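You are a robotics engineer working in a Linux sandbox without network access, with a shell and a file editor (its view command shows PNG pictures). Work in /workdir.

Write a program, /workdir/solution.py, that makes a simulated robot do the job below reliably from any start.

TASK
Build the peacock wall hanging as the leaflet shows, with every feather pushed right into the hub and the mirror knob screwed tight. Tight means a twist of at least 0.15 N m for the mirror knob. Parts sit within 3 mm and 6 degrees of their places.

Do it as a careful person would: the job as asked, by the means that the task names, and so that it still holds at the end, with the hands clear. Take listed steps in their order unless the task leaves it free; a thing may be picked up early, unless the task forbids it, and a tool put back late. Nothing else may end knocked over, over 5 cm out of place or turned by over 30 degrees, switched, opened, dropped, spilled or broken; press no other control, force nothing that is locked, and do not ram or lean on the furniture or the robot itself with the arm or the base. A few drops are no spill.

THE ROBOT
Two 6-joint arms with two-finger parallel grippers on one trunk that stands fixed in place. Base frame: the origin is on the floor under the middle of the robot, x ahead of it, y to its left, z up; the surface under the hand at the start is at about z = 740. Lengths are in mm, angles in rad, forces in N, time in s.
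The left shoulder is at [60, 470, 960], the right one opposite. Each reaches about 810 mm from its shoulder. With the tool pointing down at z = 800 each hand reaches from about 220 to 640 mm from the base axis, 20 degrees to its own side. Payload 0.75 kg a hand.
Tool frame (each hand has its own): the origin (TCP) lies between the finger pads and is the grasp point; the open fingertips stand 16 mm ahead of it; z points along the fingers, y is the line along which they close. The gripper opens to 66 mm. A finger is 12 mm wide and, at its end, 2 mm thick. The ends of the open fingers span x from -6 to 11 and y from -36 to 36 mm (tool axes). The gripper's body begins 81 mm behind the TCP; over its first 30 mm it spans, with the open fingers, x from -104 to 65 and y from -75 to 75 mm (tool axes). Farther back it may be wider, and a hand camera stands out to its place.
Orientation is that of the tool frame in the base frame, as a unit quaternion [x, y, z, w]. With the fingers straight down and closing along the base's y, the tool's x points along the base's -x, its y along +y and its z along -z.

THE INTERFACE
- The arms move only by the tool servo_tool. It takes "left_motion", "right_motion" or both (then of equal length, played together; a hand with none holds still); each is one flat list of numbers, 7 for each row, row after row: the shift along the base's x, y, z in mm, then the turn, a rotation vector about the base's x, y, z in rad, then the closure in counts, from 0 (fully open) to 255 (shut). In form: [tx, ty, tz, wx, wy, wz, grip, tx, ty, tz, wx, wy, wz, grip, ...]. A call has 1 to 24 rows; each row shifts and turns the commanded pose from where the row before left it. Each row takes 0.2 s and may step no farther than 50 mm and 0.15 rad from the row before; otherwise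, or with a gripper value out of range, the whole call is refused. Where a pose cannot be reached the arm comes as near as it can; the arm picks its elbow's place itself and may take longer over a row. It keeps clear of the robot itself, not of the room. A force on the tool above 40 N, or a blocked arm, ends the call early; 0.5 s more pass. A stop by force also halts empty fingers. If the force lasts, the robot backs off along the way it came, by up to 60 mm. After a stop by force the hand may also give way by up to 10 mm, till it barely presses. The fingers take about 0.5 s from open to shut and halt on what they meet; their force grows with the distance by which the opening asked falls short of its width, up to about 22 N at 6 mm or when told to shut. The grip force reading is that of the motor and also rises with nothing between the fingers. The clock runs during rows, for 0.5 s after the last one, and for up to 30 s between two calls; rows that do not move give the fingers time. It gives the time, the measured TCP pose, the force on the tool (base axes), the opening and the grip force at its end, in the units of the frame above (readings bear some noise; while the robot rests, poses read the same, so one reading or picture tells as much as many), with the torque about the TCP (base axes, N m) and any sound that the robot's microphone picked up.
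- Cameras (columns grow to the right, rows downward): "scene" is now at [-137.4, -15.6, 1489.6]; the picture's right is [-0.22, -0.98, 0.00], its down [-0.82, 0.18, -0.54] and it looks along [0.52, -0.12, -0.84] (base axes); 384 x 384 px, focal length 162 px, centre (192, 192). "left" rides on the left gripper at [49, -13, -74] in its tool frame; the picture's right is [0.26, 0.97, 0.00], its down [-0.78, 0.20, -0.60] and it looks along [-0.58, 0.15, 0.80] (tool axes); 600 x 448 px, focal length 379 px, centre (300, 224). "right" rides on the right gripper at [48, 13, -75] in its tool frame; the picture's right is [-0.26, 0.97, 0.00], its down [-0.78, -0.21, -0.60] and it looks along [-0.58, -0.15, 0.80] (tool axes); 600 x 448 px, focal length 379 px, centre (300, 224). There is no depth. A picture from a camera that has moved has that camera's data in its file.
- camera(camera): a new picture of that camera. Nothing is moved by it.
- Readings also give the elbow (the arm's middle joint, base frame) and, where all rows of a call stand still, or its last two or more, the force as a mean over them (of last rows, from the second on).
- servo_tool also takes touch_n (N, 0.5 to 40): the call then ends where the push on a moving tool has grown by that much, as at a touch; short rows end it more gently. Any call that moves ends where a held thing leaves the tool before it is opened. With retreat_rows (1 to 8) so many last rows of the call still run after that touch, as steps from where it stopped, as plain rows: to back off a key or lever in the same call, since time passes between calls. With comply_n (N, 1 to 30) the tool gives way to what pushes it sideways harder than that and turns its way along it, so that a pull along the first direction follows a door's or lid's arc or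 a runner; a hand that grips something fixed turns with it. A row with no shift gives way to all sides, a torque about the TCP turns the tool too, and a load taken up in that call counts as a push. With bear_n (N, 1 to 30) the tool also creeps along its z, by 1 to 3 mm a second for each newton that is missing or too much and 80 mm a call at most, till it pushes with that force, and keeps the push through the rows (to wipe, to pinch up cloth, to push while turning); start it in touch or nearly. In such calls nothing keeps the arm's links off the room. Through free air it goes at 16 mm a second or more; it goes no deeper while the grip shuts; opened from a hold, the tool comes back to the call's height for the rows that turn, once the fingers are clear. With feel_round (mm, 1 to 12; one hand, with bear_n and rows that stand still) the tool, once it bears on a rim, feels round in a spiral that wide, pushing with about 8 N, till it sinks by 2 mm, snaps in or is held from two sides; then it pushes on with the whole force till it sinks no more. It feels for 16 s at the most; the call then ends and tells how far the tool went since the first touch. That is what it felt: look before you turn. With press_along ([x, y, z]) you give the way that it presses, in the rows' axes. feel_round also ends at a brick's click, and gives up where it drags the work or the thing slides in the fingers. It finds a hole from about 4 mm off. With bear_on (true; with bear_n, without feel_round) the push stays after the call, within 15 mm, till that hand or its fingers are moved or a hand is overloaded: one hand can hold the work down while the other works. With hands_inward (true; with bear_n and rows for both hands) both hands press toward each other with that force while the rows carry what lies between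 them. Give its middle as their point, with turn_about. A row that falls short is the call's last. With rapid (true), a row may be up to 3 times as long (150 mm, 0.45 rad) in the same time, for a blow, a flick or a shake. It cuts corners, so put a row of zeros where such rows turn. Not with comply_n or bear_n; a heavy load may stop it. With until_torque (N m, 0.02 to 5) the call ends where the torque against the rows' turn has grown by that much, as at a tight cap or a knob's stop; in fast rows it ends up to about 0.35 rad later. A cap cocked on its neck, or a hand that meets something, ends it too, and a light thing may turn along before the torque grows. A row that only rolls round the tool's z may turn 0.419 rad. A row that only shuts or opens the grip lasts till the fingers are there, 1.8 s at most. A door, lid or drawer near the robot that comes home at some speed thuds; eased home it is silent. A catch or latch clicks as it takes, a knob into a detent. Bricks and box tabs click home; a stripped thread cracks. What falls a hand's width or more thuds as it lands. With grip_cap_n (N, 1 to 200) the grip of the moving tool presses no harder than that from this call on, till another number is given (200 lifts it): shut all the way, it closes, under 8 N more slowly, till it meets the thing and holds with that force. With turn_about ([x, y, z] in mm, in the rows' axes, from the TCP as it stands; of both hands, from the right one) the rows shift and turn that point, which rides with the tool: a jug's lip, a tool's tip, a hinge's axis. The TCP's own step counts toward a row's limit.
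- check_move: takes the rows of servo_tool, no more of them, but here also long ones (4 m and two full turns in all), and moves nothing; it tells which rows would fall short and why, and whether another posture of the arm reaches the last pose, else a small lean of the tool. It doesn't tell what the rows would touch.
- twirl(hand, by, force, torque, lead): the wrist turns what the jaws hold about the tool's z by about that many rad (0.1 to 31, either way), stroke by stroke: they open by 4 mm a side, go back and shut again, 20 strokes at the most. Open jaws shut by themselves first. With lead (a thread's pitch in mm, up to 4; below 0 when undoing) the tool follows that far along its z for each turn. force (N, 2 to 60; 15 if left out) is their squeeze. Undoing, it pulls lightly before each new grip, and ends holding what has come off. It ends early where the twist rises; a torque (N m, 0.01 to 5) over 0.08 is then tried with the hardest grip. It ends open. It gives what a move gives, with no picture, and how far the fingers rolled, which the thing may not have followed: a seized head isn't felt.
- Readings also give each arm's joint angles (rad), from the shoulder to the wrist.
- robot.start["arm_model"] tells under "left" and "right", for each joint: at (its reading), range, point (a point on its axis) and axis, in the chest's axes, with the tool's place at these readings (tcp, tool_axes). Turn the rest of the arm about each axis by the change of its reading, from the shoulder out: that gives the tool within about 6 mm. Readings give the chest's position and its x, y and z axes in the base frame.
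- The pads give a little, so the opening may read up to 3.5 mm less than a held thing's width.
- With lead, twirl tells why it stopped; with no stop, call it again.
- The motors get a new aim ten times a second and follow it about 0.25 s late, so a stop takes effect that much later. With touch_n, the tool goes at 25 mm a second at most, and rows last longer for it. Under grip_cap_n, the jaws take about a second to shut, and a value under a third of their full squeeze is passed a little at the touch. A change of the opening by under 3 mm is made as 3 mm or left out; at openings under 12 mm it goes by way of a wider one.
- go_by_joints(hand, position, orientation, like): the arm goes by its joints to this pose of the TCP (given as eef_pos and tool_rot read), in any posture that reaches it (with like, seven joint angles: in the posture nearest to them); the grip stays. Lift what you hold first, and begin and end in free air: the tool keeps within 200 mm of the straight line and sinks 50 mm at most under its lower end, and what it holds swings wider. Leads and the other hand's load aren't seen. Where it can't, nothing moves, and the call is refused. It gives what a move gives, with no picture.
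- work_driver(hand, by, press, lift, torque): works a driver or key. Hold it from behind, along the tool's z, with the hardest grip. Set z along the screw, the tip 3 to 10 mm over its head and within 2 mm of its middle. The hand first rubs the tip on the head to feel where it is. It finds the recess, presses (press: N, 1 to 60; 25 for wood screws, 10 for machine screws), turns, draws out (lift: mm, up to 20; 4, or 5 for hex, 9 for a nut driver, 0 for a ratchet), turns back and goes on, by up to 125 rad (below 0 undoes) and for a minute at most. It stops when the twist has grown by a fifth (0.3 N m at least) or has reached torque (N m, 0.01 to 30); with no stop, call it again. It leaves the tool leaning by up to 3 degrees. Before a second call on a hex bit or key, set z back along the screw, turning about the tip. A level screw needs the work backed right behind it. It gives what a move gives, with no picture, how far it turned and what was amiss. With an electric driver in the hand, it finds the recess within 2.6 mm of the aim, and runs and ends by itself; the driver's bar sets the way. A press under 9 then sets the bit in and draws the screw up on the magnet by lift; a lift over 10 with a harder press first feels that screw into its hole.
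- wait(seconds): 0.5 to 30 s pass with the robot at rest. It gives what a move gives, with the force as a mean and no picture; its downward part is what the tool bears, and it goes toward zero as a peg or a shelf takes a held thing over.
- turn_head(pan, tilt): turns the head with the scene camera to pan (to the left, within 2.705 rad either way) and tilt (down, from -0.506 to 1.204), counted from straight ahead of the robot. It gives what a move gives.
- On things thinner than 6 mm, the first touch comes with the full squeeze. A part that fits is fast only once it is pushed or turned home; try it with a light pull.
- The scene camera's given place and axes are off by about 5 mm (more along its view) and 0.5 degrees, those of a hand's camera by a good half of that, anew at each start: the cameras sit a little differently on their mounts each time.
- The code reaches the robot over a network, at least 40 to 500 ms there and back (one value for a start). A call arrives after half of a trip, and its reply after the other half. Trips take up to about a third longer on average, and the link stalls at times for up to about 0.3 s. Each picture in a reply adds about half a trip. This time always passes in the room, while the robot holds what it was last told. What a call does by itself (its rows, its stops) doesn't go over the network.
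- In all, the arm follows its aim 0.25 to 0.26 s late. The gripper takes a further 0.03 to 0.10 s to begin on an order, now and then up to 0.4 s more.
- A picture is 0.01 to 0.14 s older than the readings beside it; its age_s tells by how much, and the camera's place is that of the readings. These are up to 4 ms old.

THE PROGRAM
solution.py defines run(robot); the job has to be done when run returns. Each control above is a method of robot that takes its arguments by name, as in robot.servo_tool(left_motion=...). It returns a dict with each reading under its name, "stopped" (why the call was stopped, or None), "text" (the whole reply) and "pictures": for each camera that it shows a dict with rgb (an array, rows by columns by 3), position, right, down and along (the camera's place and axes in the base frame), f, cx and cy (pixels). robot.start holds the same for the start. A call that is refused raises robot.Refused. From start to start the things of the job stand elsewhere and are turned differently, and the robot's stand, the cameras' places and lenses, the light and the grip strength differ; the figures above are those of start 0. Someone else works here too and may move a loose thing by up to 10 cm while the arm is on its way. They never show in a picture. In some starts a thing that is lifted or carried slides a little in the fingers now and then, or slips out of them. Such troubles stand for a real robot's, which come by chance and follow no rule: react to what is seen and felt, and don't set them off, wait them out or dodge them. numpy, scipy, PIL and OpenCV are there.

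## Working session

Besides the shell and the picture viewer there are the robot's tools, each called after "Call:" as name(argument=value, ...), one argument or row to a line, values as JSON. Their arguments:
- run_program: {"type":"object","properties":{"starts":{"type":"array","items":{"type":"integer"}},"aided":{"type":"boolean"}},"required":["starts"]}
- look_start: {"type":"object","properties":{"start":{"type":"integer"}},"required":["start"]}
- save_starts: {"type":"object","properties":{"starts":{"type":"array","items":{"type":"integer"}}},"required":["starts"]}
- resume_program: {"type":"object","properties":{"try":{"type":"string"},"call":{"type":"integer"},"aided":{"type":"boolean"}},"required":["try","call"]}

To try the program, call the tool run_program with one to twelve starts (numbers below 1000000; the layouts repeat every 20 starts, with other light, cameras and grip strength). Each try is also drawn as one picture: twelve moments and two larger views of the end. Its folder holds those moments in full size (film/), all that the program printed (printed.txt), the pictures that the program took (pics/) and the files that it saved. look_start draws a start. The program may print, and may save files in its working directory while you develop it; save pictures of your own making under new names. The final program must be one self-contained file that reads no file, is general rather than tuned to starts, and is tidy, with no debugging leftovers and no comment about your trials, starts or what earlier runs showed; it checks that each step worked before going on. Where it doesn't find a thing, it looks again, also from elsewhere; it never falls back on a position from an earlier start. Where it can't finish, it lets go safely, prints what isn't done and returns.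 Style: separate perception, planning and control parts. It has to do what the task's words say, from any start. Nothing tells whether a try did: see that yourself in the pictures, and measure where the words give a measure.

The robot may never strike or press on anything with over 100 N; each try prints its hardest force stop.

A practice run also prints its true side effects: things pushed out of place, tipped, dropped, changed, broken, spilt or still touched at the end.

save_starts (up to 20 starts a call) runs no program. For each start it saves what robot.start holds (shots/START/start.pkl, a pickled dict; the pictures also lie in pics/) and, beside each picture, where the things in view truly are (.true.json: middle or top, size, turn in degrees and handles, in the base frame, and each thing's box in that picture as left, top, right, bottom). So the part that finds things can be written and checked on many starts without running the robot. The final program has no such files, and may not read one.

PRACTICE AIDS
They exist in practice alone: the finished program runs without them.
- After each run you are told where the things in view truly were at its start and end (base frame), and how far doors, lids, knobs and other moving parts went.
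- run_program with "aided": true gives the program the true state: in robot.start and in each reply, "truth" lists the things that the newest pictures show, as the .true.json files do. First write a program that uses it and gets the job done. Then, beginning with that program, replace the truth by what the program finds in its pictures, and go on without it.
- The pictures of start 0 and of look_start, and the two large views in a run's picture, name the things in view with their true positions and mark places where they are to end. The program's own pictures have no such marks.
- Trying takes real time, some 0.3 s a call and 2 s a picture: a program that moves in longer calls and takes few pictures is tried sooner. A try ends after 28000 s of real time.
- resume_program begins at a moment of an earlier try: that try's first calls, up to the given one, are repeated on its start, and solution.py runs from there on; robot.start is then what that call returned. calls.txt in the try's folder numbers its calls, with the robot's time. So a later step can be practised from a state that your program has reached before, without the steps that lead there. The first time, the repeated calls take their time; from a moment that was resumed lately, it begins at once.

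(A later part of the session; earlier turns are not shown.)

View /workdir/v/end081.png

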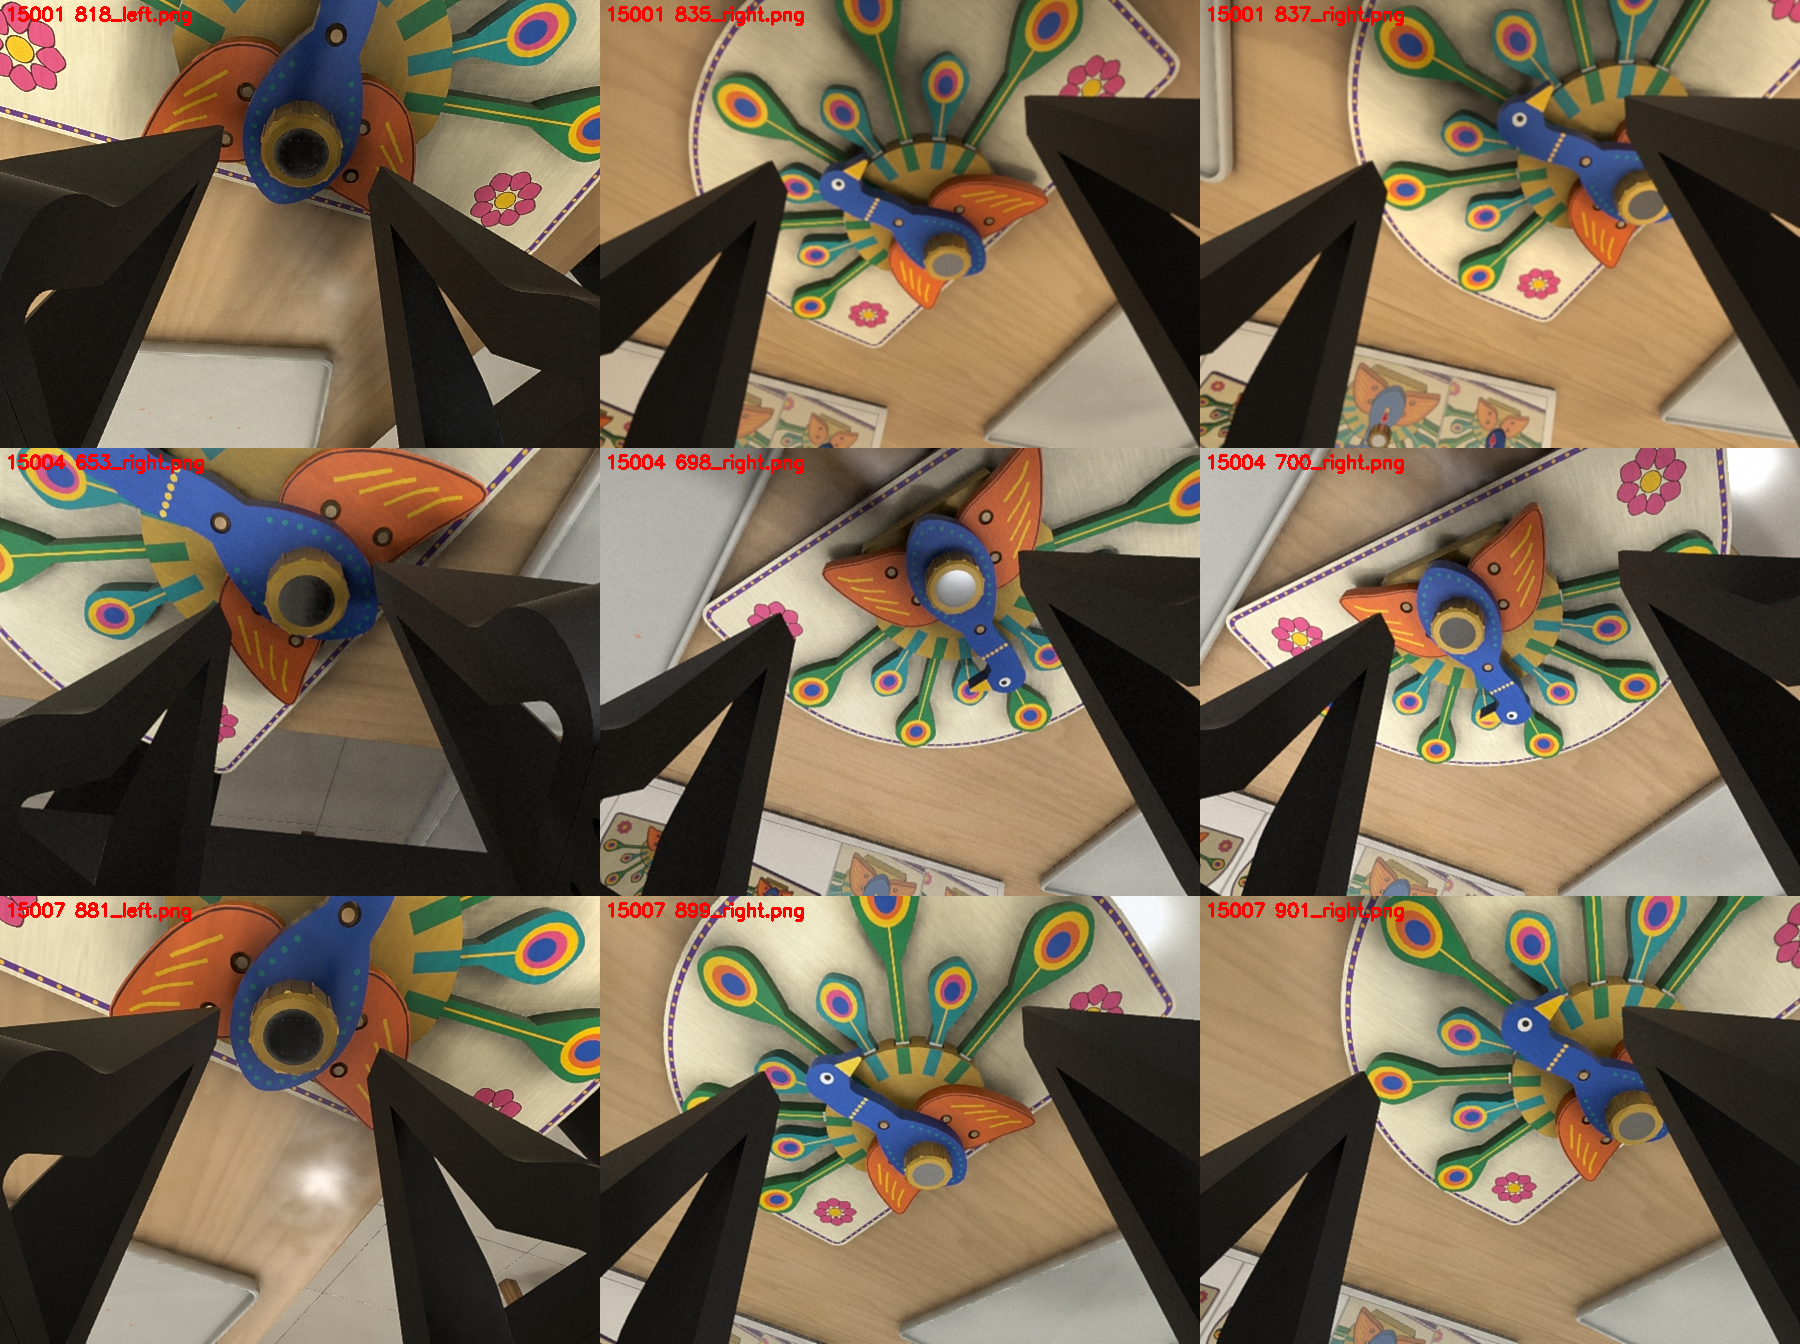

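View /workdir/runs/081_start15004/film.png

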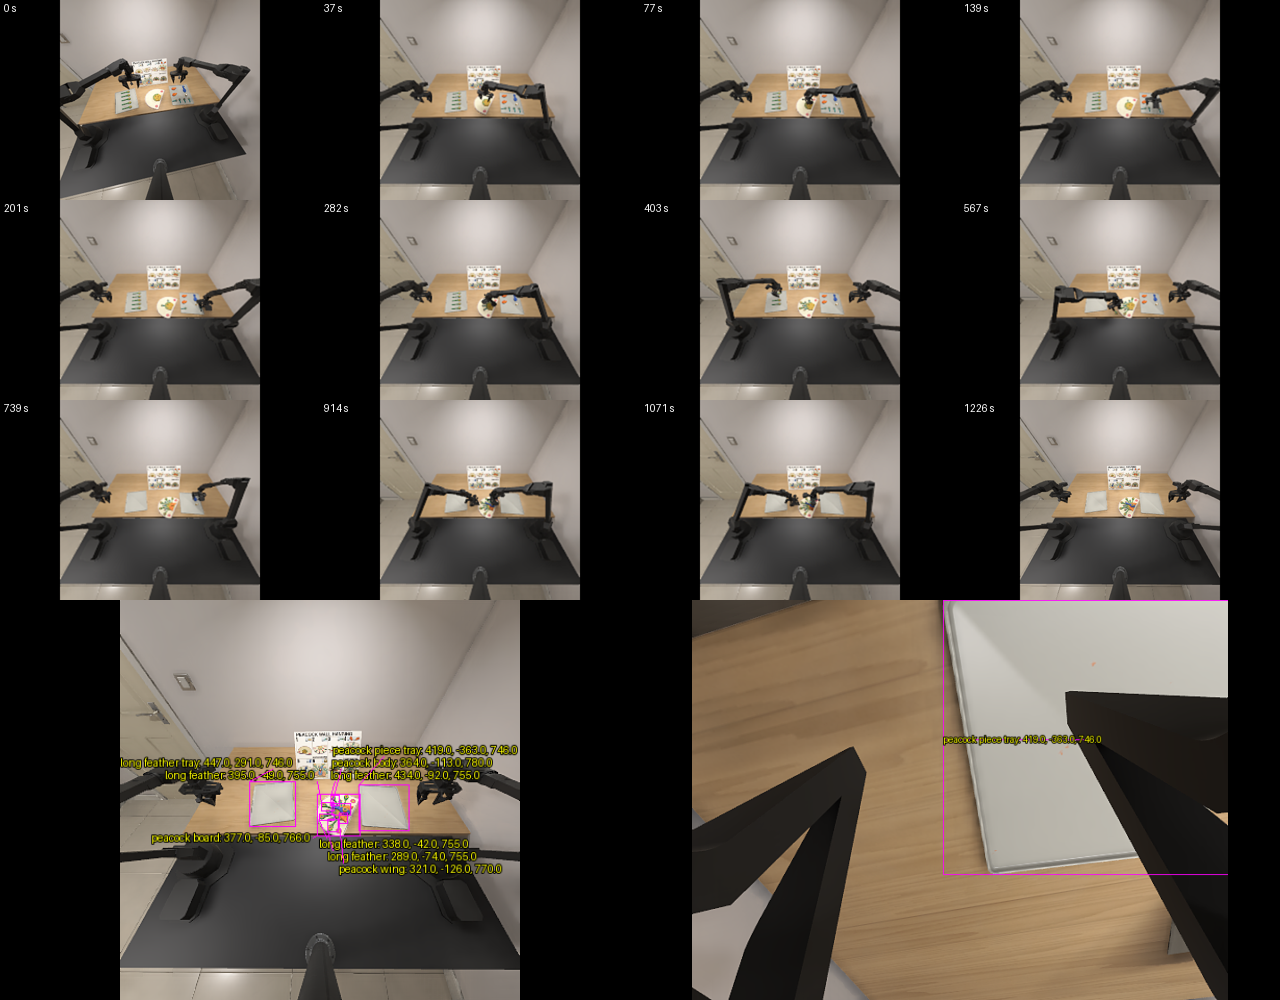

